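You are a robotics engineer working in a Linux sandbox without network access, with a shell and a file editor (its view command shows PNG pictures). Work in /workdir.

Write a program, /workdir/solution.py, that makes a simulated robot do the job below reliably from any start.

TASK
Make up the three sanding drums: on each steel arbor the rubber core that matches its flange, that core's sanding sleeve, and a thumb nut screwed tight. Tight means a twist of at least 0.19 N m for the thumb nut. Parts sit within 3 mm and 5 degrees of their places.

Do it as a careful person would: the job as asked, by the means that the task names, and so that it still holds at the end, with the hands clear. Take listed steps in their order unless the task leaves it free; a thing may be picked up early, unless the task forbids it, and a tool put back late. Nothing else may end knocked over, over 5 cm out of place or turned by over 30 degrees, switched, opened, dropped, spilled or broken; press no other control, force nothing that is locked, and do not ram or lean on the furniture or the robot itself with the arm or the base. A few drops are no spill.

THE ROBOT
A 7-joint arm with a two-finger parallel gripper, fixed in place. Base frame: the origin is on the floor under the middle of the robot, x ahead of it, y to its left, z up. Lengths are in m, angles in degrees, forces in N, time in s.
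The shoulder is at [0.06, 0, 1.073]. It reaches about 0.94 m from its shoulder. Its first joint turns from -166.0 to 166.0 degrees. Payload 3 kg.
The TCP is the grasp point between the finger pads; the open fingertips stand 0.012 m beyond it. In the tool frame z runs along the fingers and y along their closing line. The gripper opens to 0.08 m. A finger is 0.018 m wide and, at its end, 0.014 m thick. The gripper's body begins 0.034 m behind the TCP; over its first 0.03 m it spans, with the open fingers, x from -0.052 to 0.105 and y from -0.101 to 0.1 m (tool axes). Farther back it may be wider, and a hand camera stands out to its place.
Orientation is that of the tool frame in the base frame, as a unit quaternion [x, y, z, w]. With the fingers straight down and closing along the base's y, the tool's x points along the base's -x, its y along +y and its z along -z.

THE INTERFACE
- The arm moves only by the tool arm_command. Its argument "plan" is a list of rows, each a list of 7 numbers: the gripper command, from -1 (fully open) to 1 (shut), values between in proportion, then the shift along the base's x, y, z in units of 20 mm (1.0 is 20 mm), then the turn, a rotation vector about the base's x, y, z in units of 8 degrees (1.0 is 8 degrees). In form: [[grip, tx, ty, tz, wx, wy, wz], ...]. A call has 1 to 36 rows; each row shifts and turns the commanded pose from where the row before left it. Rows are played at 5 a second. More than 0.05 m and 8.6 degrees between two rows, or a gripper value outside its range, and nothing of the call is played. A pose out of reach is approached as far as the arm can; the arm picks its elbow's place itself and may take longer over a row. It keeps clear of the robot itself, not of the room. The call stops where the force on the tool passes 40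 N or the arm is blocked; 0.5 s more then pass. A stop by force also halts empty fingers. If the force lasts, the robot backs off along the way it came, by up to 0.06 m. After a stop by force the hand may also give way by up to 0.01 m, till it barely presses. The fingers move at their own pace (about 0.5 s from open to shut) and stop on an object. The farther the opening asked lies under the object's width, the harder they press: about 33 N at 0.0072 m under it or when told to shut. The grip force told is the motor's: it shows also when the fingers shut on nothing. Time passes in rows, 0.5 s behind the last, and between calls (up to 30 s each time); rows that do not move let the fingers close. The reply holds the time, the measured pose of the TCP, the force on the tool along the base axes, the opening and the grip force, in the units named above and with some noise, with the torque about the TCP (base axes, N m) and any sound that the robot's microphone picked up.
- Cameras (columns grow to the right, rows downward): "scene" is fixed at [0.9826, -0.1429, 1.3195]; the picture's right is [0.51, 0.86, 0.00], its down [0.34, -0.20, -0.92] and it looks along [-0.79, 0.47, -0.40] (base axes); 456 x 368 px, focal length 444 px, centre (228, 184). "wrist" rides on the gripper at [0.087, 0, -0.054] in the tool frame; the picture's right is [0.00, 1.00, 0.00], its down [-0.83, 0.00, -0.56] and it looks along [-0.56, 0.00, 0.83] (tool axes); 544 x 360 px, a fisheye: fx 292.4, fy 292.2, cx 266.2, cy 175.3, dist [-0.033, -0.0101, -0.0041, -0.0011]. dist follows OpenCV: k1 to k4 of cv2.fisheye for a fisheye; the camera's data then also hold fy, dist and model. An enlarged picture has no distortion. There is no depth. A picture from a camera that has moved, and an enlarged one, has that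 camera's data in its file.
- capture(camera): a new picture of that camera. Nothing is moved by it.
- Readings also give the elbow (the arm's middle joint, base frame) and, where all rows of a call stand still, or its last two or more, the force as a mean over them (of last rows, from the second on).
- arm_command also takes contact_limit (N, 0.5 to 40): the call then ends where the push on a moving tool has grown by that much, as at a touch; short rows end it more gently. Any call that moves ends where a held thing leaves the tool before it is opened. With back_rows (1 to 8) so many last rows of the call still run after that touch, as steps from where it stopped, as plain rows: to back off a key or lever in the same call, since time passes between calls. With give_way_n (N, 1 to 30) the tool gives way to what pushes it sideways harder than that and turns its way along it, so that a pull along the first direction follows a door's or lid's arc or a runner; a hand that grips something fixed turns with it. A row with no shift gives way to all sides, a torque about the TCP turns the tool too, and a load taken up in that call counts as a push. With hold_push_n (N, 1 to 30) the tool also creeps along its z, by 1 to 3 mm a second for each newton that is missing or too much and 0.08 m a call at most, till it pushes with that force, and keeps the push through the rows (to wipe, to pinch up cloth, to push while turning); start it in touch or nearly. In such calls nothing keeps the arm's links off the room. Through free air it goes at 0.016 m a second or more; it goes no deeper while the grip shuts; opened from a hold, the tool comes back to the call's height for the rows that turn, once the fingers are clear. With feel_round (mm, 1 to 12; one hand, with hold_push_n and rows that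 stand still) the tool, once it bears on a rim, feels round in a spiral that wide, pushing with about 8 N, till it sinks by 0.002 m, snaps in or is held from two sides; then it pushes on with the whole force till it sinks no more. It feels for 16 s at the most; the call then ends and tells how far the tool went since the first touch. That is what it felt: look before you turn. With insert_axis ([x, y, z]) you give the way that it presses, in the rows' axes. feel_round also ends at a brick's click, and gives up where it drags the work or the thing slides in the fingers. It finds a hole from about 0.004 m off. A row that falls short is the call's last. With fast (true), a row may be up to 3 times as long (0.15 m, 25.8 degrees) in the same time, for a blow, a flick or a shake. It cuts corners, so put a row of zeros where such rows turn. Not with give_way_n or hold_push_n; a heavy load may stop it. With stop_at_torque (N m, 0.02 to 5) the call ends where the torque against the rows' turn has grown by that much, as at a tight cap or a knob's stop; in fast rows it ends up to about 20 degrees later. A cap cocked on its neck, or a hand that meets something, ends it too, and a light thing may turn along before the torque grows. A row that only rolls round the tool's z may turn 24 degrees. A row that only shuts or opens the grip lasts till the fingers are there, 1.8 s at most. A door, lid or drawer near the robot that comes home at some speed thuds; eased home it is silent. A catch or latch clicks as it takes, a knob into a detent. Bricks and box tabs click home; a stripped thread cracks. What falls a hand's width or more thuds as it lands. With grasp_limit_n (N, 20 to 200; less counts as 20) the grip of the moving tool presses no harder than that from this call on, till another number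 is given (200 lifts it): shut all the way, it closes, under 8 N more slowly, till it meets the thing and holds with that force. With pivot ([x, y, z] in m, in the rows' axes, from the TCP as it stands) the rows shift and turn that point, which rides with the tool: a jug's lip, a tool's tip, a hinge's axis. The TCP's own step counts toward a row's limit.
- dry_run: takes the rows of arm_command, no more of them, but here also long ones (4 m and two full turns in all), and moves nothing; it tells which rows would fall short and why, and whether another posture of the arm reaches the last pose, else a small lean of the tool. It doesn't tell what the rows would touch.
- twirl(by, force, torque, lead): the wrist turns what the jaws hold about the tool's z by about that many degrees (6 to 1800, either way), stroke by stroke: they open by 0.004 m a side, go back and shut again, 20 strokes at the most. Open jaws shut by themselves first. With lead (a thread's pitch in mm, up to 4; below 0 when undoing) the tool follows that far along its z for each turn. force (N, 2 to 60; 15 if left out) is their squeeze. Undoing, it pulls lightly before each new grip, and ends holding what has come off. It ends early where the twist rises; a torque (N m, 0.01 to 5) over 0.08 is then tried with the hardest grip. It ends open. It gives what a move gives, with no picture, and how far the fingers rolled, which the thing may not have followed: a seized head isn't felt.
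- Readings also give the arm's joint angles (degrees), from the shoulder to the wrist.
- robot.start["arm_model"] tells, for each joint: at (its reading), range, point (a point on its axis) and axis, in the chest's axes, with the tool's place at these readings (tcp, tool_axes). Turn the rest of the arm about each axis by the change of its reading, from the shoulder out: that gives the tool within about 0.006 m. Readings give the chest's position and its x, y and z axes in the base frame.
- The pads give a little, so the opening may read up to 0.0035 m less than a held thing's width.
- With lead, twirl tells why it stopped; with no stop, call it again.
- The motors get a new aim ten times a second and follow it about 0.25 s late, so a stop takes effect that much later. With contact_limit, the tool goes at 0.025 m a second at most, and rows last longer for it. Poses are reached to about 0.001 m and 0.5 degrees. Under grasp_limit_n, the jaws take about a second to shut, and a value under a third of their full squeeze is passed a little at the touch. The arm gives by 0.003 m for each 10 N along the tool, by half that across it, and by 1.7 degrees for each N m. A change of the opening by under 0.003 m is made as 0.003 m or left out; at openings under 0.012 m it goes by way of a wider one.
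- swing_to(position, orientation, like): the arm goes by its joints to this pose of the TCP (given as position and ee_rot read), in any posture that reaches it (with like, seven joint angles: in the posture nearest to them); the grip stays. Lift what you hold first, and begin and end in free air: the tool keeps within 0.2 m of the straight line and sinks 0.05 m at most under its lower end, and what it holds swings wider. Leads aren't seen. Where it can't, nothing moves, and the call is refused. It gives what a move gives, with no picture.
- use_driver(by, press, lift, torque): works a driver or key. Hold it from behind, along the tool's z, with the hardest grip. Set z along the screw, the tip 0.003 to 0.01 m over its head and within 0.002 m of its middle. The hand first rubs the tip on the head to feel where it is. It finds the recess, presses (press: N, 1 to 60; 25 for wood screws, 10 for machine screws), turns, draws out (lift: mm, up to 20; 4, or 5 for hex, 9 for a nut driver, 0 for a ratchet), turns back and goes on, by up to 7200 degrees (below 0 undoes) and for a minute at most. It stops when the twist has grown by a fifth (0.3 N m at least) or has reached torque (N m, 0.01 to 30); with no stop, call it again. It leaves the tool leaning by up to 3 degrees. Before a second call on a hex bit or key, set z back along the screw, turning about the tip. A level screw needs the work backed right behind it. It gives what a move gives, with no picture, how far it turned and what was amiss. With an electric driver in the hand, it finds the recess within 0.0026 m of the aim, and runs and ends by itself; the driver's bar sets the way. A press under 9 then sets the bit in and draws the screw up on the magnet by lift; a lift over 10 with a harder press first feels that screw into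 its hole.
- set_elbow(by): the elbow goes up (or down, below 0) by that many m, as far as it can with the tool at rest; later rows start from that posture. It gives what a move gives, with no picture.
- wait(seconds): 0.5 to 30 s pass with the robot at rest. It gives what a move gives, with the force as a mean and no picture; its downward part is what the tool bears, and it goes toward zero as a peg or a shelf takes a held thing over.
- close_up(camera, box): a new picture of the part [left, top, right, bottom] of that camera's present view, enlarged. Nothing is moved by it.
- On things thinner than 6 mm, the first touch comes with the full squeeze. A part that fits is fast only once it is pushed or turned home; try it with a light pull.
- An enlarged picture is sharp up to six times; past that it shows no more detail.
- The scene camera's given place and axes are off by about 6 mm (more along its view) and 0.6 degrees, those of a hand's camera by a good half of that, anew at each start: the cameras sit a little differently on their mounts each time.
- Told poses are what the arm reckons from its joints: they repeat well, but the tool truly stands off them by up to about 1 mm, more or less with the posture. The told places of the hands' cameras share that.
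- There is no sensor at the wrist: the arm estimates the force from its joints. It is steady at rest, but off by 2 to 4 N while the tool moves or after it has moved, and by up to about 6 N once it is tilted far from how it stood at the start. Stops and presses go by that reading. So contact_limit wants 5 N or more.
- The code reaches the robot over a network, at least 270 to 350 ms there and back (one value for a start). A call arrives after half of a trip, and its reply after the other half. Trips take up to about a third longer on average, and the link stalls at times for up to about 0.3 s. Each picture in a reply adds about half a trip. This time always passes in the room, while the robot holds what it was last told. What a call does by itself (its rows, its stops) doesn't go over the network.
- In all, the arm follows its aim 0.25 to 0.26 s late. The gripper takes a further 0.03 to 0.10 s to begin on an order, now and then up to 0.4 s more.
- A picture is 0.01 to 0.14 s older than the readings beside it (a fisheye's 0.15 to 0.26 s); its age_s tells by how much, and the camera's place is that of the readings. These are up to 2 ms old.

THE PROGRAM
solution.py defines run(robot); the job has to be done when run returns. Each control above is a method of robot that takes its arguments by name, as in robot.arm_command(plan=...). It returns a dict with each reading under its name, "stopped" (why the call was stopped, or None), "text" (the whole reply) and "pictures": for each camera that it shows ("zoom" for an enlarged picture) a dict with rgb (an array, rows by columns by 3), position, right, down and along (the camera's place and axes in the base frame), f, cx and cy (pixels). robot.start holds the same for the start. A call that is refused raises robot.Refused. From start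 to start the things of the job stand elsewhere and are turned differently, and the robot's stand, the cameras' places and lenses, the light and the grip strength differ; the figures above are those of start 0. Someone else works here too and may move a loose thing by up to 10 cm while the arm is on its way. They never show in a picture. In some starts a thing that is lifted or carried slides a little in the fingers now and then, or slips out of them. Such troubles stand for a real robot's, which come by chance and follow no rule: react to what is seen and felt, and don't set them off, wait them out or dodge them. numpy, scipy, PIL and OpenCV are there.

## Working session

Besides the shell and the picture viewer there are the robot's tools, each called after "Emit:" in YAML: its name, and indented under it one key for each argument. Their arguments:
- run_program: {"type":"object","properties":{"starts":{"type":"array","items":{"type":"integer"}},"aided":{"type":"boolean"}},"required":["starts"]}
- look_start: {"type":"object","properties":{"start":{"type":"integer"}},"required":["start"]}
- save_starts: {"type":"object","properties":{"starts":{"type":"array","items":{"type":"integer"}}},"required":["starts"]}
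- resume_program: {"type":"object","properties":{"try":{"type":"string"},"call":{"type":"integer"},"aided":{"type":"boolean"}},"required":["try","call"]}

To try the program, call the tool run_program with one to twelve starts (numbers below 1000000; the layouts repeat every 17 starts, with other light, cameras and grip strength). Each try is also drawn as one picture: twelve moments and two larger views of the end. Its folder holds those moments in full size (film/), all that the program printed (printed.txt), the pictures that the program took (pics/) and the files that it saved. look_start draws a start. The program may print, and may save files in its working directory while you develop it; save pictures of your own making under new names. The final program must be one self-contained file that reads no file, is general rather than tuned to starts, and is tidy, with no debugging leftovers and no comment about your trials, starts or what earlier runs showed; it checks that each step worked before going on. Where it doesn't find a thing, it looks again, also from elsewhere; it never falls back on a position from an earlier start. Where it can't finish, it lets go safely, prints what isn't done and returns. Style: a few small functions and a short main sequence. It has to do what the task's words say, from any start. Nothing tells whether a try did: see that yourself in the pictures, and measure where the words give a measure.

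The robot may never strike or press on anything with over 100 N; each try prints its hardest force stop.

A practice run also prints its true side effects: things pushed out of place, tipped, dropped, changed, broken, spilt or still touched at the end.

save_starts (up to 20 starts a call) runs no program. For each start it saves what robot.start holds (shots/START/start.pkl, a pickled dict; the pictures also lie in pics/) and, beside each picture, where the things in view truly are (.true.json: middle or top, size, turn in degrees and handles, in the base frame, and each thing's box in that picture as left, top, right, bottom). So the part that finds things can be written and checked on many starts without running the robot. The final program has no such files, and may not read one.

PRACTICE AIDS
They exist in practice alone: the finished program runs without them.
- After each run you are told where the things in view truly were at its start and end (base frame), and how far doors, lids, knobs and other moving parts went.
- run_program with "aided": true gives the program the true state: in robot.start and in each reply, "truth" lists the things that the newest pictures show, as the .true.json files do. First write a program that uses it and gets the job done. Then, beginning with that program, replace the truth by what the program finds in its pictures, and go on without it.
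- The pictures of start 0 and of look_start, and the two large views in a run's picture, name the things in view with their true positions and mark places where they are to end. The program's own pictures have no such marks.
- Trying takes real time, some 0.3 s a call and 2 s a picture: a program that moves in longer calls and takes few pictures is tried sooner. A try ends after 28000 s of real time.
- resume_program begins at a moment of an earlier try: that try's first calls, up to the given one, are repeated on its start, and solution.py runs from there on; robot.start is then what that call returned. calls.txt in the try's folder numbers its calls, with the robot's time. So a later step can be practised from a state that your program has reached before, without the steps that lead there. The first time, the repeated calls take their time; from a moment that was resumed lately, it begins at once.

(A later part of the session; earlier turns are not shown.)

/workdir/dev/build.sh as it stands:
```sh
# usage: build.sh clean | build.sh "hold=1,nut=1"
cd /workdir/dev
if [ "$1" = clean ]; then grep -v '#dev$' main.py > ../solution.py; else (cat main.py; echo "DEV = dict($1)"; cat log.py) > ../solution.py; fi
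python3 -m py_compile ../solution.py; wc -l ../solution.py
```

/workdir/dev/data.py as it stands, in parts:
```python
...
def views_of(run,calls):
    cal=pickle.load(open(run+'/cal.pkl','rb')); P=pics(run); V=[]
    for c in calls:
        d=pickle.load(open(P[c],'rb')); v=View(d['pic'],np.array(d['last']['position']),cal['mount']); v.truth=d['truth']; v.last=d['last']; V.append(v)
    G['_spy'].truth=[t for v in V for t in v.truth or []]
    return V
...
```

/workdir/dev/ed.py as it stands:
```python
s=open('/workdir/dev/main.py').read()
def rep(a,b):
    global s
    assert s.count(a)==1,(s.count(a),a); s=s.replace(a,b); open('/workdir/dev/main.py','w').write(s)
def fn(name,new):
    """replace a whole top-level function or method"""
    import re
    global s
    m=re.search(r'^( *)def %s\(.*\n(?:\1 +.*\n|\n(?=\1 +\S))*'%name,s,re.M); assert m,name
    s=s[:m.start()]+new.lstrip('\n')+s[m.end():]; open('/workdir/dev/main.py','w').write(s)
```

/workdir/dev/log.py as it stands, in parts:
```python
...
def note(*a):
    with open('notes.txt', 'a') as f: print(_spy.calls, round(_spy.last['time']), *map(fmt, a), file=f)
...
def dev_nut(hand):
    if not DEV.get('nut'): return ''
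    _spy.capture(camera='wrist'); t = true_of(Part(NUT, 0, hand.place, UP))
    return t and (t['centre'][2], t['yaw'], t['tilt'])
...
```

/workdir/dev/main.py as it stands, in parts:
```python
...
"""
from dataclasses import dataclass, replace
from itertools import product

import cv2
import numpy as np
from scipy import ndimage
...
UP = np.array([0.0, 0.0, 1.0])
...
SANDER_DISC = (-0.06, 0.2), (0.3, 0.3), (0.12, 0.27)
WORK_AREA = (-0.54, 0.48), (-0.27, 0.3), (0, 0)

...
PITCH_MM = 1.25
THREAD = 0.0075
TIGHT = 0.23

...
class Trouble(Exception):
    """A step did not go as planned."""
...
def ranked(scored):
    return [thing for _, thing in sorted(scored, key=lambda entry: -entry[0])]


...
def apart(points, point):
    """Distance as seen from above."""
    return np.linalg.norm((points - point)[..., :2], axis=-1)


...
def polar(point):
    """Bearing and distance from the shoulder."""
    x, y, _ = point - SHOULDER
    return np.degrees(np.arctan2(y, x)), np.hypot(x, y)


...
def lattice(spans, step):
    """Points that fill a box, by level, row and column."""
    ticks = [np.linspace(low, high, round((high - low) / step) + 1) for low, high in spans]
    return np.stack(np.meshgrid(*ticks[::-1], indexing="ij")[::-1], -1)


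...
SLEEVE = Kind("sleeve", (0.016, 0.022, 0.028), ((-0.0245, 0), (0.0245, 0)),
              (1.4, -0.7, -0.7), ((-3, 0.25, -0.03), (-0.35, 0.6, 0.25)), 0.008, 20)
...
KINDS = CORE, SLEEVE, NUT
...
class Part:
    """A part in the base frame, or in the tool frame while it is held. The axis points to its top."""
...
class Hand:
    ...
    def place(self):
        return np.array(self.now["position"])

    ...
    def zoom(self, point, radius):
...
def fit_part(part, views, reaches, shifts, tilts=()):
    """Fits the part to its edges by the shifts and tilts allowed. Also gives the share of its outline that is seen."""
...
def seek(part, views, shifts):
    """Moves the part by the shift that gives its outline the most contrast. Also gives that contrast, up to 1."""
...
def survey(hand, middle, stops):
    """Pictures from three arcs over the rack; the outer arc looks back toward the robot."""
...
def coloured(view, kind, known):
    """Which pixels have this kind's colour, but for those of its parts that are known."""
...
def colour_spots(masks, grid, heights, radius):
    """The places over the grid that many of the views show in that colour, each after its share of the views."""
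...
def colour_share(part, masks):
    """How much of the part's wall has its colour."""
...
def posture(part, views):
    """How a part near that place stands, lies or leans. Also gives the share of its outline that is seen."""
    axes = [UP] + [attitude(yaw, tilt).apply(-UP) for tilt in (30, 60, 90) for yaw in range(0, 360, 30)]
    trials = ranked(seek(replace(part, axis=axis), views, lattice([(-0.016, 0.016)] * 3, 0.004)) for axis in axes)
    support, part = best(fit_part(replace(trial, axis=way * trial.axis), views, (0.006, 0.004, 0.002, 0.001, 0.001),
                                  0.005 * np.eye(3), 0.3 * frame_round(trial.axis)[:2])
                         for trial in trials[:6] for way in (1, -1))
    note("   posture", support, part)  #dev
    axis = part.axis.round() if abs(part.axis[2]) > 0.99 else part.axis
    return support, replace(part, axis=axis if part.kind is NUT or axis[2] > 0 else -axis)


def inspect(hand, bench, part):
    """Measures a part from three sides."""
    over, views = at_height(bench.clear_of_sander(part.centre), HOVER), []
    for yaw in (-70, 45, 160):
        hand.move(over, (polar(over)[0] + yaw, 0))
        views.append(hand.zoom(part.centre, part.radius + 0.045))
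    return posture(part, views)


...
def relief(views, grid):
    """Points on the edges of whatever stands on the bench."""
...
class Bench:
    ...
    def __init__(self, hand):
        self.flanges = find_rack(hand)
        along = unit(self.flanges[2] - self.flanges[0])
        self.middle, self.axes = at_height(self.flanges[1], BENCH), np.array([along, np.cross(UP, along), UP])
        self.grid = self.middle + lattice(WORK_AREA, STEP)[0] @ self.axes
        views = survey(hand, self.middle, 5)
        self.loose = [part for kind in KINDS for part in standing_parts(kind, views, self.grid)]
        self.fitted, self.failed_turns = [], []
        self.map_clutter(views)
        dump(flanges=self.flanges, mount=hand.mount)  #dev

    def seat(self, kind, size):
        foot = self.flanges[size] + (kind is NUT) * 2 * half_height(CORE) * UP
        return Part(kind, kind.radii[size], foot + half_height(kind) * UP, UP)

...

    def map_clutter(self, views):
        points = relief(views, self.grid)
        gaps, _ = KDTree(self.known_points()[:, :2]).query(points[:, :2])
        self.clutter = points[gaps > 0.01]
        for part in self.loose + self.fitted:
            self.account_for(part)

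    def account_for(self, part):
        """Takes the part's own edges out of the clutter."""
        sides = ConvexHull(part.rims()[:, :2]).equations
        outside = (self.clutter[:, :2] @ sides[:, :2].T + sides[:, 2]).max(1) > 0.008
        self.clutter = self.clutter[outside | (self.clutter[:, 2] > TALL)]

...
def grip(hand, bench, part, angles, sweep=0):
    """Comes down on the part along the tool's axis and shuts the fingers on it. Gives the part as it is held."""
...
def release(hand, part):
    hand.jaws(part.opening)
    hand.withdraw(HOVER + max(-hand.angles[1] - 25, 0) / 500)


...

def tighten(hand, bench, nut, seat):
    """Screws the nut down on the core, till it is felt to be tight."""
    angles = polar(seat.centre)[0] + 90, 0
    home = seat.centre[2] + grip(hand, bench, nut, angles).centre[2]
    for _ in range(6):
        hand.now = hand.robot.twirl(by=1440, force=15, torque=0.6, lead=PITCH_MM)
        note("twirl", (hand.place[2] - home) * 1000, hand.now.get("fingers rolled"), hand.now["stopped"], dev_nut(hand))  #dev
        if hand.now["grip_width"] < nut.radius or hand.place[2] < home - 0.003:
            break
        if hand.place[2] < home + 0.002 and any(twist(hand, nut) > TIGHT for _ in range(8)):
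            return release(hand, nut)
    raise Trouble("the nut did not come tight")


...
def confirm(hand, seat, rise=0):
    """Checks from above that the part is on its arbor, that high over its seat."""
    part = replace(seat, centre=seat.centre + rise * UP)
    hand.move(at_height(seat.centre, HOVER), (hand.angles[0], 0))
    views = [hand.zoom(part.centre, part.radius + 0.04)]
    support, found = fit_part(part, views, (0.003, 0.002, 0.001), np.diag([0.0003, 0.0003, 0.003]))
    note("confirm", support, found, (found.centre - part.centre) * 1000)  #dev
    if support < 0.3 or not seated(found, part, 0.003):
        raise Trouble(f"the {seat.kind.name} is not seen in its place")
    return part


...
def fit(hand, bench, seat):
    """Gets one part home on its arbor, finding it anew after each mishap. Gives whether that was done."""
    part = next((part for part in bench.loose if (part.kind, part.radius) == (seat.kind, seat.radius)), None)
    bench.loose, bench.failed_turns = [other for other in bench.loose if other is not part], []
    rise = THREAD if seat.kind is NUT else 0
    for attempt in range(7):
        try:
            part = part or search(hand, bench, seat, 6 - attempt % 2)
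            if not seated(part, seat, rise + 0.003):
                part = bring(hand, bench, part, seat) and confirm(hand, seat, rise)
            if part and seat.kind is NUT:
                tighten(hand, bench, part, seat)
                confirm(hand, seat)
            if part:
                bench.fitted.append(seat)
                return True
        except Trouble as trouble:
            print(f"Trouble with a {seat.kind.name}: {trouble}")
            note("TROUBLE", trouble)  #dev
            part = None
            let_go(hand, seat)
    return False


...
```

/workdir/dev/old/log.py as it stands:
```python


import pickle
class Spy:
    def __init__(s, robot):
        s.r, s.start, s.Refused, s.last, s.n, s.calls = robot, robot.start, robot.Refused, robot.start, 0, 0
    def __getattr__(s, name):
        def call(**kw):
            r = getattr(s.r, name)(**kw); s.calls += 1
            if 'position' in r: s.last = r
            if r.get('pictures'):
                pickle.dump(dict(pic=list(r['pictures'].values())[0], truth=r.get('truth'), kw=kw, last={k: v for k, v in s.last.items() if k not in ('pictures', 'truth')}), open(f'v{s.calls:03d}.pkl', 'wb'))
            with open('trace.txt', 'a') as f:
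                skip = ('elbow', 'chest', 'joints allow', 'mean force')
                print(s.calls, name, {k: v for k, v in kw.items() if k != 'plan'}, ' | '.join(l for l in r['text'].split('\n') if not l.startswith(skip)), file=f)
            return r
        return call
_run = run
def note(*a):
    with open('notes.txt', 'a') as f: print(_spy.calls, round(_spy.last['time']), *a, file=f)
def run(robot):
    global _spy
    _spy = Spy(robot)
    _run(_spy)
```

View /tmp/m.png

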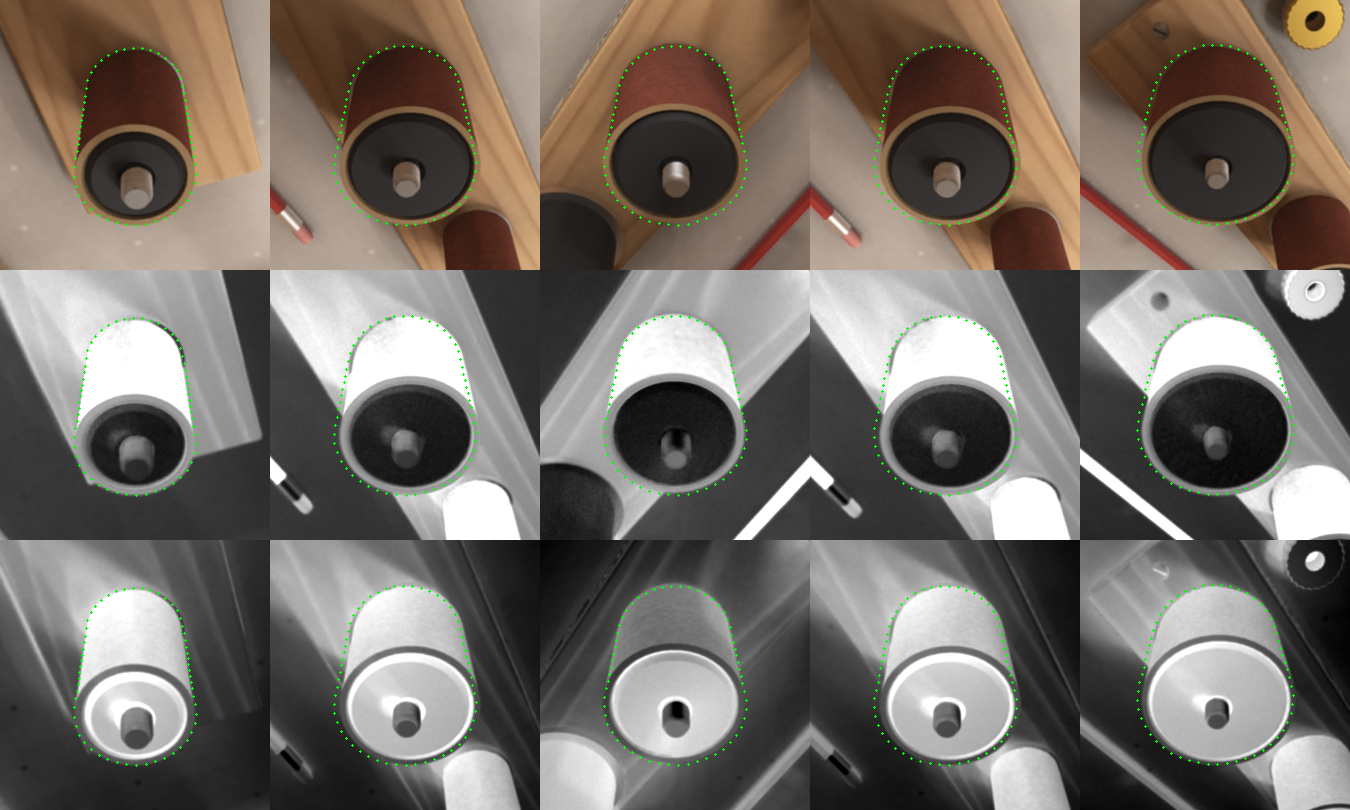

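```bash
cd /workdir/dev; python3 - <<'E'
from ed import *
import ed,re
rep("import cv2\n","import cv2\n") 
rep("from dataclasses import","import re\nfrom dataclasses import")
rep("TIGHT = 0.23","TWIST_ASKED = 0.6\nTIGHT = 0.28  # N m; well over the 0.19 that is needed, since the reading is noisy")
fn("twist",'''
def twirl(hand):
    """Turns the nut on. Gives the twist at which it would turn no more, or zero where it still ran."""
    hand.now = hand.robot.twirl(by=1440, force=15, torque=TWIST_ASKED, lead=PITCH_MM)
    stop = hand.now["stopped"] or ""
    note("twirl", hand.place[2] * 1000 - 951, hand.now.get("fingers rolled"), stop, dev_nut(hand))  #dev
    told = re.search(r"([\\d.]+) N m", stop)
    return float(told[1]) if told else TWIST_ASKED * ("rose to the torque" in stop)
''')
fn("tighten",'''
def tighten(hand, bench, nut, seat):
    """Screws the nut down on the core, till it has twice been felt to be tight."""
    held, times_tight = grip(hand, bench, nut, (polar(seat.centre)[0] + 90, 0)), 0
    for _ in range(9):
        times_tight += twirl(hand) >= TIGHT
        if times_tight == 2:
            return release(hand, nut)
        if hand.now["grip_width"] < nut.radius or hand.place[2] - held.centre[2] < seat.centre[2] - 0.003:
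            break
    raise Trouble("the nut did not come tight")
''')
rep("np.diag([0.0003, 0.0003, 0.003])","np.diag([0.001, 0.001, 0.003])")
rep("""    trials = ranked(seek(replace(part, axis=axis), views, lattice([(-0.016, 0.016)] * 3, 0.004)) for axis in axes)
""","""    shifts = lattice([(-0.016, 0.016), (-0.016, 0.016), (-0.016, 0.044)], 0.004)
    trials = ranked(seek(replace(part, axis=axis), views, shifts) for axis in axes)
""")
rep("WORK_AREA = (-0.54, 0.48), (-0.27, 0.3), (0, 0)","WORK_AREA = (-0.54, 0.48), (-0.222, 0.3), (0, 0)")
rep("views.append(hand.zoom(part.centre, part.radius + 0.045))","views.append(hand.zoom(part.centre + 0.015 * UP, part.radius + 0.05))")
fn("search",'''
def search(hand, bench, seat):
    """Looks over the bench again and then closely at whatever might be the part, the nearest first."""
    last_seen = hand.place
    for stops in (5, 6):
        views = survey(hand, bench.middle, stops)
        bench.review(views)
        masks = {view: coloured(view, seat.kind, bench.loose + bench.fitted) for view in views}
        spots = colour_spots(masks, bench.grid, np.arange(0.008, 0.1, 0.008), seat.radius)
        spots = list(spots); note("spots", *[x for s, p in sorted(spots, key=lambda e: -e[0] + apart(e[1], last_seen))[:5] for x in (s, p * 1000)])  #dev
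        for spot in ranked((share - apart(spot, last_seen), spot) for share, spot in spots)[:stops - 1]:
            support, part = inspect(hand, bench, replace(seat, centre=spot))
            if support > 0.4:
                bench.account_for(part)
                return part
    return None
''')
rep('''    def map_clutter(self, views):
        points = relief(views, self.grid)
''','''    def review(self, views):
        """Forgets the loose parts that are no longer where they were, and maps the clutter."""
        masks = {kind: {view: coloured(view, kind, []) for view in views} for kind in KINDS}
        note("still", *[colour_share(part, masks[part.kind]) for part in self.loose])  #dev
        self.loose = [part for part in self.loose if colour_share(part, masks[part.kind]) > 0.3]
        points = relief(views, self.grid)
''')
rep("self.map_clutter(views)","self.review(views)")
rep("""    for attempt in range(7):
        try:
            part = part or search(hand, bench, seat, 6 - attempt % 2)
""","""    for _ in range(7):
        try:
            if not (part := part or search(hand, bench, seat)):
                print(f"A {seat.kind.name} was not found.")
                break
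""")
E
cat > /tmp/a.py <<'E'
import sys; sys.path.insert(0,'/workdir/dev')
from data import *
for r in sorted(glob.glob('/workdir/runs/020_*')):
    fl=pickle.load(open(r+'/cal.pkl','rb'))['flanges']; out=[]
    for l in open(r+'/notes.txt'):
        if ' confirm ' in l and 'sleeve' in l:
            c=int(l.split()[0]); s={'32':0,'44':1,'56':2}[re.search(r'sleeve(\d+)',l)[1]]
            p=Part(SLEEVE,SLEEVE.radii[s],fl[s]+0.0245*UP,UP); V=views_of(r,[c])
            for dr in (0,0.0003):
                sup,f=fit_part(replace(p,radius=p.radius-dr),V,(0.003,0.002,0.001),np.diag([0.001,0.001,0.003])); out+=[sup,(f.centre-p.centre)*1000]
            out.append('|')
    note(*out)
r='/workdir/runs/020_start12'
for calls,c,rad in (([293,296,299],[322.3,475.2,884.0],0.022),([744,747,750],[388.0,413.7,868.0],0.028)):
    t=time.time(); posture(Part(SLEEVE,rad,np.array(c)/1000,UP),views_of(r,calls)); print(time.time()-t)
E
python3 /tmp/a.py
```

```text
0.779 [-0.1 0.9 -1.1] 0.778 [0.4 0.0 0.6] | 0.725 [-1.4 -0.1 -1.0] 0.719 [-1.0 -0.9 0.5] | 0.75 [-1.2 0.6 -0.4] 0.745 [-1.1 -0.1 0.8] |
0.801 [0.6 0.6 -1.0] 0.804 [0.5 -0.4 0.7] | 0.726 [0.7 0.2 -0.8] 0.722 [0.2 -0.5 0.5] | 0.706 [-0.3 0.1 -0.8] 0.699 [-0.6 -0.6 0.4] |
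0.796 [0.6 0.5 -0.8] 0.792 [0.4 -0.5 0.9] | 0.617 [0.1 0.4 -0.5] 0.621 [-0.1 -0.4 0.8] | 0.67 [-0.7 -0.3 -0.1] 0.675 [-1.0 -1.0 1.0] |
0.934 [0.9 -0.0 -0.3] 0.926 [0.0 0.5 1.5] | 0.77 [0.7 0.1 -0.2] 0.758 [-0.0 0.6 1.2] | 0.611 [0.9 -1.3 0.6] 0.808 [0.8 -1.4 1.0] |
   posture 0.676 <sleeve44 [321.2 474.7 908.2] tilt 0 err [0.2 -0.3 0.2] truetilt 0>
1.2443923950195312
   posture 0.759 <sleeve56 [383.6 413.4 908.5] tilt 180 err [-0.4 0.4 0.5] truetilt 0>
1.1939842700958252
```

```bash
cd /workdir/dev; sh build.sh "hold=1,notwirl=1,mishap=0.55"
```

```text
932 ../solution.py
```

Emit:
run_program:
  starts: [0,3,4,5,8,9]
  aided: true

```text
start 0: the program ran to its end; ended at 1452 s after 801 calls; force stops 0; side effects: drum nut1 on the floor; picture: runs/021_start0/film.png
truly, at the start (base frame, m): small drum core middle [0.362, 0.093, 0.885], turned -81.0 degrees; small sanding sleeve middle [0.452, 0.065, 0.884], turned -149.0 degrees; medium drum core middle [0.432, 0.334, 0.885], turned -95.0 degrees; medium sanding sleeve middle [0.446, -0.013, 0.884], turned 64.0 degrees; large drum core middle [0.487, 0.514, 0.885], turned 86.0 degrees; large sanding sleeve middle [0.54, 0.403, 0.884], turned -95.0 degrees; thumb nut middle [0.392, 0.179, 0.868], turned -37.0 degrees; thumb nut middle [0.428, 0.455, 0.868], turned 39.0 degrees; thumb nut middle [0.438, 0.255, 0.868], turned 17.0 degrees
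truly, at the end (base frame, m): small drum core middle [0.513, 0.285, 0.909], turned 2.0 degrees; small sanding sleeve middle [0.513, 0.285, 0.908], turned -124.0 degrees; medium drum core middle [0.514, 0.208, 0.909], turned -126.0 degrees; medium sanding sleeve middle [0.514, 0.208, 0.908], turned 82.0 degrees; large drum core middle [0.514, 0.12, 0.909], turned -20.0 degrees; large sanding sleeve middle [0.513, 0.12, 0.908], turned -131.0 degrees; thumb nut middle [0.514, 0.285, 0.949], turned 22.0 degrees; thumb nut middle [0.514, 0.208, 0.949], turned 74.0 degrees; open wax tin middle [0.65, -0.05, 0.871], turned -90.0 degrees; sander switch middle [0.795, 0.0, 0.915], turned to -10.0 degrees (shut -10.0, open 10.0); sanding disc middle [0.826, 0.14, 0.99], turned to 0.0 degrees (shut 0.0, open 360.0); wooden mallet middle [0.76, -0.13, 0.89], turned 2.0 degrees; finishing sponge middle [0.68, -0.28, 0.876]; pencil middle [0.605, 0.18, 0.864], turned -85.0 degrees; steel dish middle [0.85, -0.27, 0.878], turned -90.0 degrees; vice jaw middle [0.334, -0.2, 0.93], slid to 0.0 (shut 0.0, open 0.08)
truly, parts that move: sanding disc turns from 0 (shut) to 360 (open) degrees: 0 at the start, 0 to 0 on the way, 0 at the end; vice jaw slides from 0 (shut) to 80 (open) mm: 0 at the start, 0 to 0 on the way, 0 at the end; sander switch turns from -10 (shut) to 10 (open) degrees: -10 at the start, -10 to -10 on the way, -10 at the end; vice screw bar turns from 0 (shut) to 200 (open) degrees: 0 at the start, 0 to 0 on the way, 0 at the end
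Trouble with a core: stopped in row 6: the held thing left the tool; the commanded pose is now the measured one
Trouble with a core: practice drop
Trouble with a nut: practice drop
A nut was not found.
A nut was not found.
The small drum is done.
The medium drum is done.
The large drum is not done: nut.

start 3: the program ran to its end; ended at 2224 s after 1289 calls; force stops 0; side effects: drum core large on the floor; picture: runs/021_start3/film.png
truly, at the start (base frame, m): small drum core middle [0.491, 0.379, 0.885], turned -165.0 degrees; small sanding sleeve middle [0.702, -0.001, 0.884], turned -72.0 degrees; medium drum core middle [0.54, 0.448, 0.885], turned 123.0 degrees; medium sanding sleeve middle [0.527, -0.048, 0.884], turned 80.0 degrees; large drum core middle [0.574, 0.336, 0.885], turned -74.0 degrees; large sanding sleeve middle [0.486, 0.127, 0.884], turned -143.0 degrees; thumb nut middle [0.612, 0.232, 0.868], turned 90.0 degrees; thumb nut middle [0.404, 0.397, 0.868], turned -1.0 degrees; thumb nut middle [0.424, 0.04, 0.868], turned -77.0 degrees; vice jaw middle [0.384, -0.25, 0.93], slid to 0.0 (shut 0.0, open 0.08); vice screw bar middle [0.309, -0.25, 0.906], turned to 0.0 degrees (shut 0.0, open 200.0); open wax tin middle [0.7, -0.1, 0.871], turned -90.0 degrees
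truly, at the end (base frame, m): small drum core middle [0.565, 0.235, 0.909], turned 178.0 degrees; small sanding sleeve middle [0.565, 0.235, 0.908], turned -98.0 degrees; medium drum core middle [0.564, 0.158, 0.909], turned 179.0 degrees; medium sanding sleeve middle [0.564, 0.158, 0.908], turned 101.0 degrees; large sanding sleeve middle [0.481, 0.12, 0.884], turned -146.0 degrees; thumb nut middle [0.564, 0.235, 0.949], turned 165.0 degrees; thumb nut middle [0.564, 0.158, 0.949], turned -120.0 degrees; thumb nut middle [0.513, 0.14, 0.872], turned -80.0 degrees; pine offcut middle [0.67, 0.3, 0.87], turned -80.0 degrees; pencil middle [0.655, 0.13, 0.864], turned -85.0 degrees; dowel pin middle [0.758, 0.327, 0.894], turned -90.0 degrees; dowel pin middle [0.77, 0.306, 0.894], turned -90.0 degrees; dowel pin middle [0.782, 0.327, 0.894], turned -90.0 degrees; dowel tin middle [0.77, 0.32, 0.88], turned -90.0 degrees; rough spacer block middle [0.705, 0.435, 0.87], turned 2.0 degrees; sanding disc middle [0.876, 0.09, 0.99], turned to 0.0 degrees (shut 0.0, open 360.0)
truly, parts that move: vice jaw slides from 0 (shut) to 80 (open) mm: 0 at the start, 0 to 0 on the way, 0 at the end; vice screw bar turns from 0 (shut) to 200 (open) degrees: 0 at the start, 0 to 0 on the way, 0 at the end; sanding disc turns from 0 (shut) to 360 (open) degrees: 0 at the start, 0 to 0 on the way, 0 at the end; sander switch turns from -10 (shut) to 10 (open) degrees: -10 at the start, -10 to -10 on the way, -10 at the end
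Trouble with a core: practice drop
Trouble with a core: practice drop
A core was not found.
Trouble with a sleeve: practice drop
Trouble with a sleeve: practice drop
Trouble with a nut: practice drop
Trouble with a nut: stopped in row 3: the force on the tool changed by as much as was asked; the commanded pose now lies on the row's line, as far along as the tool got
Trouble with a nut: stopped in row 20: the force on the tool changed by as much as was asked; the commanded pose now lies on the row's line, as far along as the tool got
Trouble with a nut: stopped in row 21: the force on the tool changed by as much as was asked; the commanded pose now lies on the row's line, as far along as the tool got
Trouble with a nut: the nut is no longer where it was
Trouble with a nut: the nut is no longer where it was
Trouble with a nut: the nut is no longer where it was
Trouble with a nut: practice drop
A core was not found.
The small drum is done.
The medium drum is done.
The large drum is not done: core, sleeve, nut.

start 4: the program ran to its end; ended at 3090 s after 1806 calls; force stops 1, the hardest at 40 N; side effects: drum nut2 on the floor; picture: runs/021_start4/film.png
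truly, at the start (base frame, m): small drum core middle [0.539, 0.336, 0.885], turned 18.0 degrees; small sanding sleeve middle [0.461, 0.2, 0.884], turned -115.0 degrees; medium drum core middle [0.586, 0.566, 0.885], turned -95.0 degrees; medium sanding sleeve middle [0.554, 0.105, 0.884], turned 42.0 degrees; large drum core middle [0.529, 0.426, 0.885], turned 57.0 degrees; large sanding sleeve middle [0.552, 0.254, 0.884], turned -93.0 degrees; thumb nut middle [0.62, 0.464, 0.868], turned -40.0 degrees; thumb nut middle [0.478, 0.279, 0.868], turned -152.0 degrees; thumb nut middle [0.467, 0.033, 0.868], turned 11.0 degrees
truly, at the end (base frame, m): small drum core middle [0.614, 0.335, 0.909], turned 38.0 degrees; small sanding sleeve middle [0.614, 0.335, 0.908], turned -85.0 degrees; medium drum core middle [0.614, 0.257, 0.909], turned -23.0 degrees; medium sanding sleeve middle [0.614, 0.258, 0.908], turned 63.0 degrees; large drum core middle [0.614, 0.169, 0.909], turned -178.0 degrees; large sanding sleeve middle [0.614, 0.169, 0.908], turned -49.0 degrees; thumb nut middle [0.614, 0.17, 0.949], turned -10.0 degrees; open wax tin middle [0.75, 0.0, 0.871], turned -90.0 degrees; sander switch middle [0.895, 0.05, 0.915], turned to -10.0 degrees (shut -10.0, open 10.0); sanding disc middle [0.926, 0.19, 0.99], turned to 0.0 degrees (shut 0.0, open 360.0); wooden mallet middle [0.86, -0.08, 0.89], turned 2.0 degrees; finishing sponge middle [0.78, -0.23, 0.876]; pencil middle [0.705, 0.23, 0.864], turned -85.0 degrees; vice jaw middle [0.434, -0.15, 0.93], slid to 0.0 (shut 0.0, open 0.08); steel dish middle [0.95, -0.22, 0.878], turned -90.0 degrees
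truly, parts that move: vice jaw slides from 0 (shut) to 80 (open) mm: 0 at the start, 0 to 0 on the way, 0 at the end; vice screw bar turns from 0 (shut) to 200 (open) degrees: 0 at the start, 0 to 0 on the way, 0 at the end; sanding disc turns from 0 (shut) to 360 (open) degrees: 0 at the start, 0 to 0 on the way, 0 at the end; sander switch turns from -10 (shut) to 10 (open) degrees: -10 at the start, -10 to -10 on the way, -10 at the end
Trouble with a core: practice drop
Trouble with a core: practice drop
Trouble with a core: stopped in row 27: the force on the tool changed by as much as was asked; the commanded pose now lies on the row's line, as far along as the tool got
Trouble with a core: stopped in row 16: the force on the tool passed its limit at 40 N (the readings are from after the stop); the commanded pose is now the measured one
Trouble with a core: practice drop
Trouble with a sleeve: practice drop
Trouble with a nut: practice drop
A nut was not found.
Trouble with a nut: practice drop
Trouble with a nut: stopped in row 6: the held thing left the tool; the commanded pose is now the measured one
A nut was not found.
Trouble with a nut: practice drop
Trouble with a nut: the fingers did not close on the nut
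A nut was not found.
A nut was not found.
The small drum is not done: nut.
The medium drum is not done: nut.
The large drum is done.

start 5: the program crashed; ended at 1796 s after 1118 calls; force stops 1, the hardest at 40 N; side effects: none; picture: runs/021_start5/film.png
truly, at the start (base frame, m): small drum core middle [0.44, 0.119, 0.885], turned -71.0 degrees; small sanding sleeve middle [0.383, 0.128, 0.884], turned 16.0 degrees; medium drum core middle [0.487, 0.398, 0.885], turned 55.0 degrees; medium sanding sleeve middle [0.371, -0.068, 0.884], turned -98.0 degrees; large drum core middle [0.451, 0.232, 0.885], turned 174.0 degrees; large sanding sleeve middle [0.448, -0.064, 0.884], turned 168.0 degrees; thumb nut middle [0.415, 0.065, 0.868], turned 155.0 degrees; thumb nut middle [0.657, 0.351, 0.868], turned -167.0 degrees; thumb nut middle [0.513, -0.027, 0.868], turned 162.0 degrees; pencil middle [0.605, 0.13, 0.864], turned -85.0 degrees; vice jaw middle [0.334, -0.25, 0.93], slid to 0.0 (shut 0.0, open 0.08); vice screw bar middle [0.259, -0.25, 0.906], turned to 0.0 degrees (shut 0.0, open 200.0); pine offcut middle [0.62, 0.3, 0.87], turned -80.0 degrees; open wax tin middle [0.65, -0.1, 0.871], turned -90.0 degrees
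truly, at the end (base frame, m): small drum core middle [0.448, 0.202, 0.873], turned -91.0 degrees; small sanding sleeve middle [0.36, 0.115, 0.884], turned 70.0 degrees; medium drum core middle [0.514, 0.158, 0.909], turned 34.0 degrees; medium sanding sleeve middle [0.514, 0.158, 0.908], turned -3.0 degrees; large drum core middle [0.514, 0.069, 0.909], turned 87.0 degrees; large sanding sleeve middle [0.514, 0.069, 0.908], turned -113.0 degrees; thumb nut middle [0.409, 0.063, 0.868], turned 161.0 degrees; thumb nut middle [0.657, 0.351, 0.868], turned -167.0 degrees; thumb nut middle [0.371, 0.146, 0.868], turned -104.0 degrees; pencil middle [0.605, 0.13, 0.864], turned -85.0 degrees; pine offcut middle [0.62, 0.3, 0.87], turned -80.0 degrees; dowel pin middle [0.708, 0.327, 0.894], turned -90.0 degrees; dowel pin middle [0.72, 0.306, 0.894], turned -90.0 degrees; open wax tin middle [0.65, -0.1, 0.871], turned -90.0 degrees; dowel tin middle [0.72, 0.32, 0.88], turned -90.0 degrees; dowel pin middle [0.732, 0.327, 0.894], turned -90.0 degrees
truly, parts that move: vice jaw slides from 0 (shut) to 80 (open) mm: 0 at the start, 0 to 0 on the way, 0 at the end; vice screw bar turns from 0 (shut) to 200 (open) degrees: 0 at the start, 0 to 0 on the way, 0 at the end; sanding disc turns from 0 (shut) to 360 (open) degrees: 0 at the start, 0 to 0 on the way, 0 at the end; sander switch turns from -10 (shut) to 10 (open) degrees: -10 at the start, -10 to -10 on the way, -10 at the end
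ore: stopped in row 20: the force on the tool passed its limit at 40 N (the readings are from after the stop); the commanded pose is now the measured one
Trouble with a core: stopped in row 19: the force on the tool changed by as much as was asked; the commanded pose now lies on the row's line, as far along as the tool got
Trouble with a core: stopped in row 20: the force on the tool changed by as much as was asked; the commanded pose now lies on the row's line, as far along as the tool got
Trouble with a core: practice drop
Trouble with a sleeve: practice drop
Trouble with a nut: practice drop
Trouble with a nut: the fingers did not close on the nut
Trouble with a nut: the fingers did not close on the nut
Trouble with a nut: the fingers did not close on the nut
Trouble with a nut: the fingers did not close on the nut
Traceback (most recent call last):
  File "solution.py", line 932, in run
    _run(_spy)
    ~~~~^^^^^^
  File "solution.py", line 868, in run
    if todo[size][:1] == [kind] and fit(hand, bench, bench.seat(kind, size)):
                                    ~~~^^^^^^^^^^^^^^^^^^^^^^^^^^^^^^^^^^^^^
  File "solution.py", line 844, in fit
    if not (part := part or search(hand, bench, seat)):
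                            ~~~~~~^^^^^^^^^^^^^^^^^^^
  File "solution.py", line 817, in search
    views = survey(hand, bench.middle, stops)
  File "solution.py", line 432, in survey
    hand.move(around_robot(bearing, distance + out, BENCH + 0.3), (bearing + yaw, lean))
    ~~~~~~~~~^^^^^^^^^^^^^^^^^^^^^^^^^^^^^^^^^^^^^^^^^^^^^^^^^^^^^^^^^^^^^^^^^^^^^^^^^^^
  File "solution.py", line 248, in move
    if stop := self.play(self.steps_to(place, angles, pace)):
               ~~~~~~~~~^^^^^^^^^^^^^^^^^^^^^^^^^^^^^^^^^^^^
  File "solution.py", line 230, in play
    self.now = self.robot.arm_command(plan=rows[first:first + 36], **options)
               ~~~~~~~~~~~~~~~~~~~~~~^^^^^^^^^^^^^^^^^^^^^^^^^^^^^^^^^^^^^^^^
  File "solution.py", line 882, in call
    r = getattr(s.r, name)(**kw); s.calls += 1
Refused: row 1 steps farther than a row can; nothing moved

start 8: the program ran to its end; ended at 2271 s after 1335 calls; force stops 0; side effects: none; picture: runs/021_start8/film.png
truly, at the start (base frame, m): small drum core middle [0.372, 0.451, 0.885], turned -152.0 degrees; small sanding sleeve middle [0.489, 0.3, 0.884], turned 87.0 degrees; medium drum core middle [0.551, 0.361, 0.885], turned -77.0 degrees; medium sanding sleeve middle [0.374, 0.122, 0.884], turned -115.0 degrees; large drum core middle [0.28, 0.248, 0.885], turned -45.0 degrees; large sanding sleeve middle [0.404, -0.068, 0.884], turned 97.0 degrees; thumb nut middle [0.414, 0.218, 0.868], turned -21.0 degrees; thumb nut middle [0.406, 0.392, 0.868], turned -58.0 degrees; thumb nut middle [0.497, -0.016, 0.868], turned -119.0 degrees
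truly, at the end (base frame, m): small drum core middle [0.464, 0.235, 0.909], turned -51.0 degrees; small sanding sleeve middle [0.464, 0.236, 0.908], turned 94.0 degrees; medium drum core middle [0.464, 0.158, 0.909], turned 23.0 degrees; medium sanding sleeve middle [0.464, 0.158, 0.908], turned 33.0 degrees; large drum core middle [0.464, 0.07, 0.909], turned -113.0 degrees; large sanding sleeve middle [0.464, 0.07, 0.908], turned 122.0 degrees; thumb nut middle [0.464, 0.158, 0.949], turned -54.0 degrees; thumb nut middle [0.464, 0.07, 0.949], turned -31.0 degrees; thumb nut middle [0.464, 0.235, 0.949], turned -30.0 degrees; pencil middle [0.555, 0.13, 0.864], turned -85.0 degrees; sanding disc middle [0.776, 0.09, 0.99], turned to 0.0 degrees (shut 0.0, open 360.0); open wax tin middle [0.6, -0.1, 0.871], turned -90.0 degrees; pine offcut middle [0.582, 0.302, 0.87], turned -68.0 degrees; dowel pin middle [0.67, 0.306, 0.894], turned -90.0 degrees; dowel pin middle [0.658, 0.327, 0.894], turned -90.0 degrees; dowel pin middle [0.682, 0.327, 0.894], turned -90.0 degrees
truly, parts that move: sanding disc turns from 0 (shut) to 360 (open) degrees: 0 at the start, 0 to 0 on the way, 0 at the end; vice jaw slides from 0 (shut) to 80 (open) mm: 0 at the start, 0 to 0 on the way, 0 at the end; sander switch turns from -10 (shut) to 10 (open) degrees: -10 at the start, -10 to -10 on the way, -10 at the end; vice screw bar turns from 0 (shut) to 200 (open) degrees: 0 at the start, 0 to 0 on the way, 0 at the end
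Trouble with a core: practice drop
Trouble with a core: practice drop
Trouble with a core: the fingers did not close on the core
Trouble with a core: the fingers did not close on the core
Trouble with a core: the fingers did not close on the core
Trouble with a core: the fingers did not close on the core
Trouble with a core: the fingers did not close on the core
Trouble with a core: the fingers did not close on the core
Trouble with a sleeve: practice drop
Trouble with a sleeve: practice drop
Trouble with a nut: practice drop
Trouble with a nut: practice drop
Trouble with a nut: stopped in row 9: the held thing left the tool; the commanded pose is now the measured one
The small drum is done.
The medium drum is done.
The large drum is done.

start 9: the program ran to its end; ended at 3153 s after 1870 calls; force stops 1, the hardest at 40 N; side effects: none; picture: runs/021_start9/film.png
truly, at the start (base frame, m): small drum core middle [0.32, 0.302, 0.885], turned -161.0 degrees; small sanding sleeve middle [0.393, 0.284, 0.884], turned 145.0 degrees; medium drum core middle [0.45, 0.55, 0.885], turned -1.0 degrees; medium sanding sleeve middle [0.467, 0.053, 0.884], turned 75.0 degrees; large drum core middle [0.355, 0.379, 0.885], turned 71.0 degrees; large sanding sleeve middle [0.336, 0.125, 0.884], turned 112.0 degrees; thumb nut middle [0.513, 0.417, 0.868], turned 96.0 degrees; thumb nut middle [0.384, 0.207, 0.868], turned -154.0 degrees; thumb nut middle [0.405, 0.101, 0.868], turned -107.0 degrees; pine offcut middle [0.57, 0.4, 0.87], turned -80.0 degrees; pencil middle [0.555, 0.23, 0.864], turned -85.0 degrees; dowel pin middle [0.658, 0.427, 0.894], turned -90.0 degrees; rough spacer block middle [0.605, 0.535, 0.87], turned 2.0 degrees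; dowel pin middle [0.67, 0.406, 0.894], turned -90.0 degrees; dowel pin middle [0.682, 0.427, 0.894], turned -90.0 degrees; dowel tin middle [0.67, 0.42, 0.88], turned -90.0 degrees
truly, at the end (base frame, m): small drum core middle [0.464, 0.335, 0.909], turned -17.0 degrees; small sanding sleeve middle [0.345, 0.408, 0.875], turned -167.0 degrees; medium drum core middle [0.464, 0.258, 0.909], turned -172.0 degrees; medium sanding sleeve middle [0.463, 0.257, 0.908], turned 106.0 degrees; large drum core middle [0.464, 0.17, 0.909], turned 170.0 degrees; large sanding sleeve middle [0.464, 0.17, 0.908], turned 127.0 degrees; thumb nut middle [0.464, 0.258, 0.949], turned 157.0 degrees; thumb nut middle [0.33, 0.197, 0.868], turned 16.0 degrees; thumb nut middle [0.464, 0.17, 0.949], turned -43.0 degrees; pine offcut middle [0.577, 0.402, 0.87], turned -78.0 degrees; rough spacer block middle [0.605, 0.535, 0.87], turned 2.0 degrees; dowel pin middle [0.658, 0.427, 0.894], turned -90.0 degrees; rough spacer block middle [0.609, 0.585, 0.87], turned -2.0 degrees; pencil middle [0.555, 0.23, 0.864], turned -85.0 degrees; dowel pin middle [0.67, 0.406, 0.894], turned -90.0 degrees; dowel pin middle [0.682, 0.427, 0.894], turned -90.0 degrees
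truly, parts that move: sanding disc turns from 0 (shut) to 360 (open) degrees: 0 at the start, 0 to 0 on the way, 0 at the end; vice jaw slides from 0 (shut) to 80 (open) mm: 0 at the start, 0 to 0 on the way, 0 at the end; sander switch turns from -10 (shut) to 10 (open) degrees: -10 at the start, -10 to -10 on the way, -10 at the end; vice screw bar turns from 0 (shut) to 200 (open) degrees: 0 at the start, 0 to 0 on the way, 0 at the end
Trouble with a core: practice drop
Trouble with a core: stopped in row 20: the force on the tool changed by as much as was asked; the commanded pose now lies on the row's line, as far along as the tool got
Trouble with a core: stopped in row 20: the force on the tool changed by as much as was asked; the commanded pose now lies on the row's line, as far along as the tool got
Trouble with a core: stopped in row 19: the force on the tool changed by as much as was asked; the commanded pose now lies on the row's line, as far along as the tool got
Trouble with a core: stopped in row 20: the force on the tool changed by as much as was asked; the commanded pose now lies on the row's line, as far along as the tool got
Trouble with a core: stopped in row 19: the force on the tool passed its limit at 40 N (the readings are from after the stop); the commanded pose is now the measured one
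Trouble with a core: stopped in row 19: the force on the tool changed by as much as was asked; the commanded pose now lies on the row's line, as far along as the tool got
Trouble with a core: practice drop
Trouble with a core: the core is not seen in its place
Trouble with a core: practice drop
Trouble with a core: the fingers did not close on the core
Trouble with a core: the fingers did not close on the core
Trouble with a core: stopped in row 7: the held thing left the tool; the commanded pose is now the measured one
Trouble with a sleeve: practice drop
Trouble with a sleeve: practice drop
Trouble with a nut: practice drop
Trouble with a sleeve: the fingers did not close on the sleeve
Trouble with a sleeve: the fingers did not close on the sleeve
Trouble with a sleeve: the fingers did not close on the sleeve
Trouble with a sleeve: the fingers did not close on the sleeve
Trouble with a sleeve: the fingers did not close on the sleeve
Trouble with a sleeve: the fingers did not close on the sleeve
The small drum is not done: sleeve, nut.
The medium drum is done.
The large drum is done.
```

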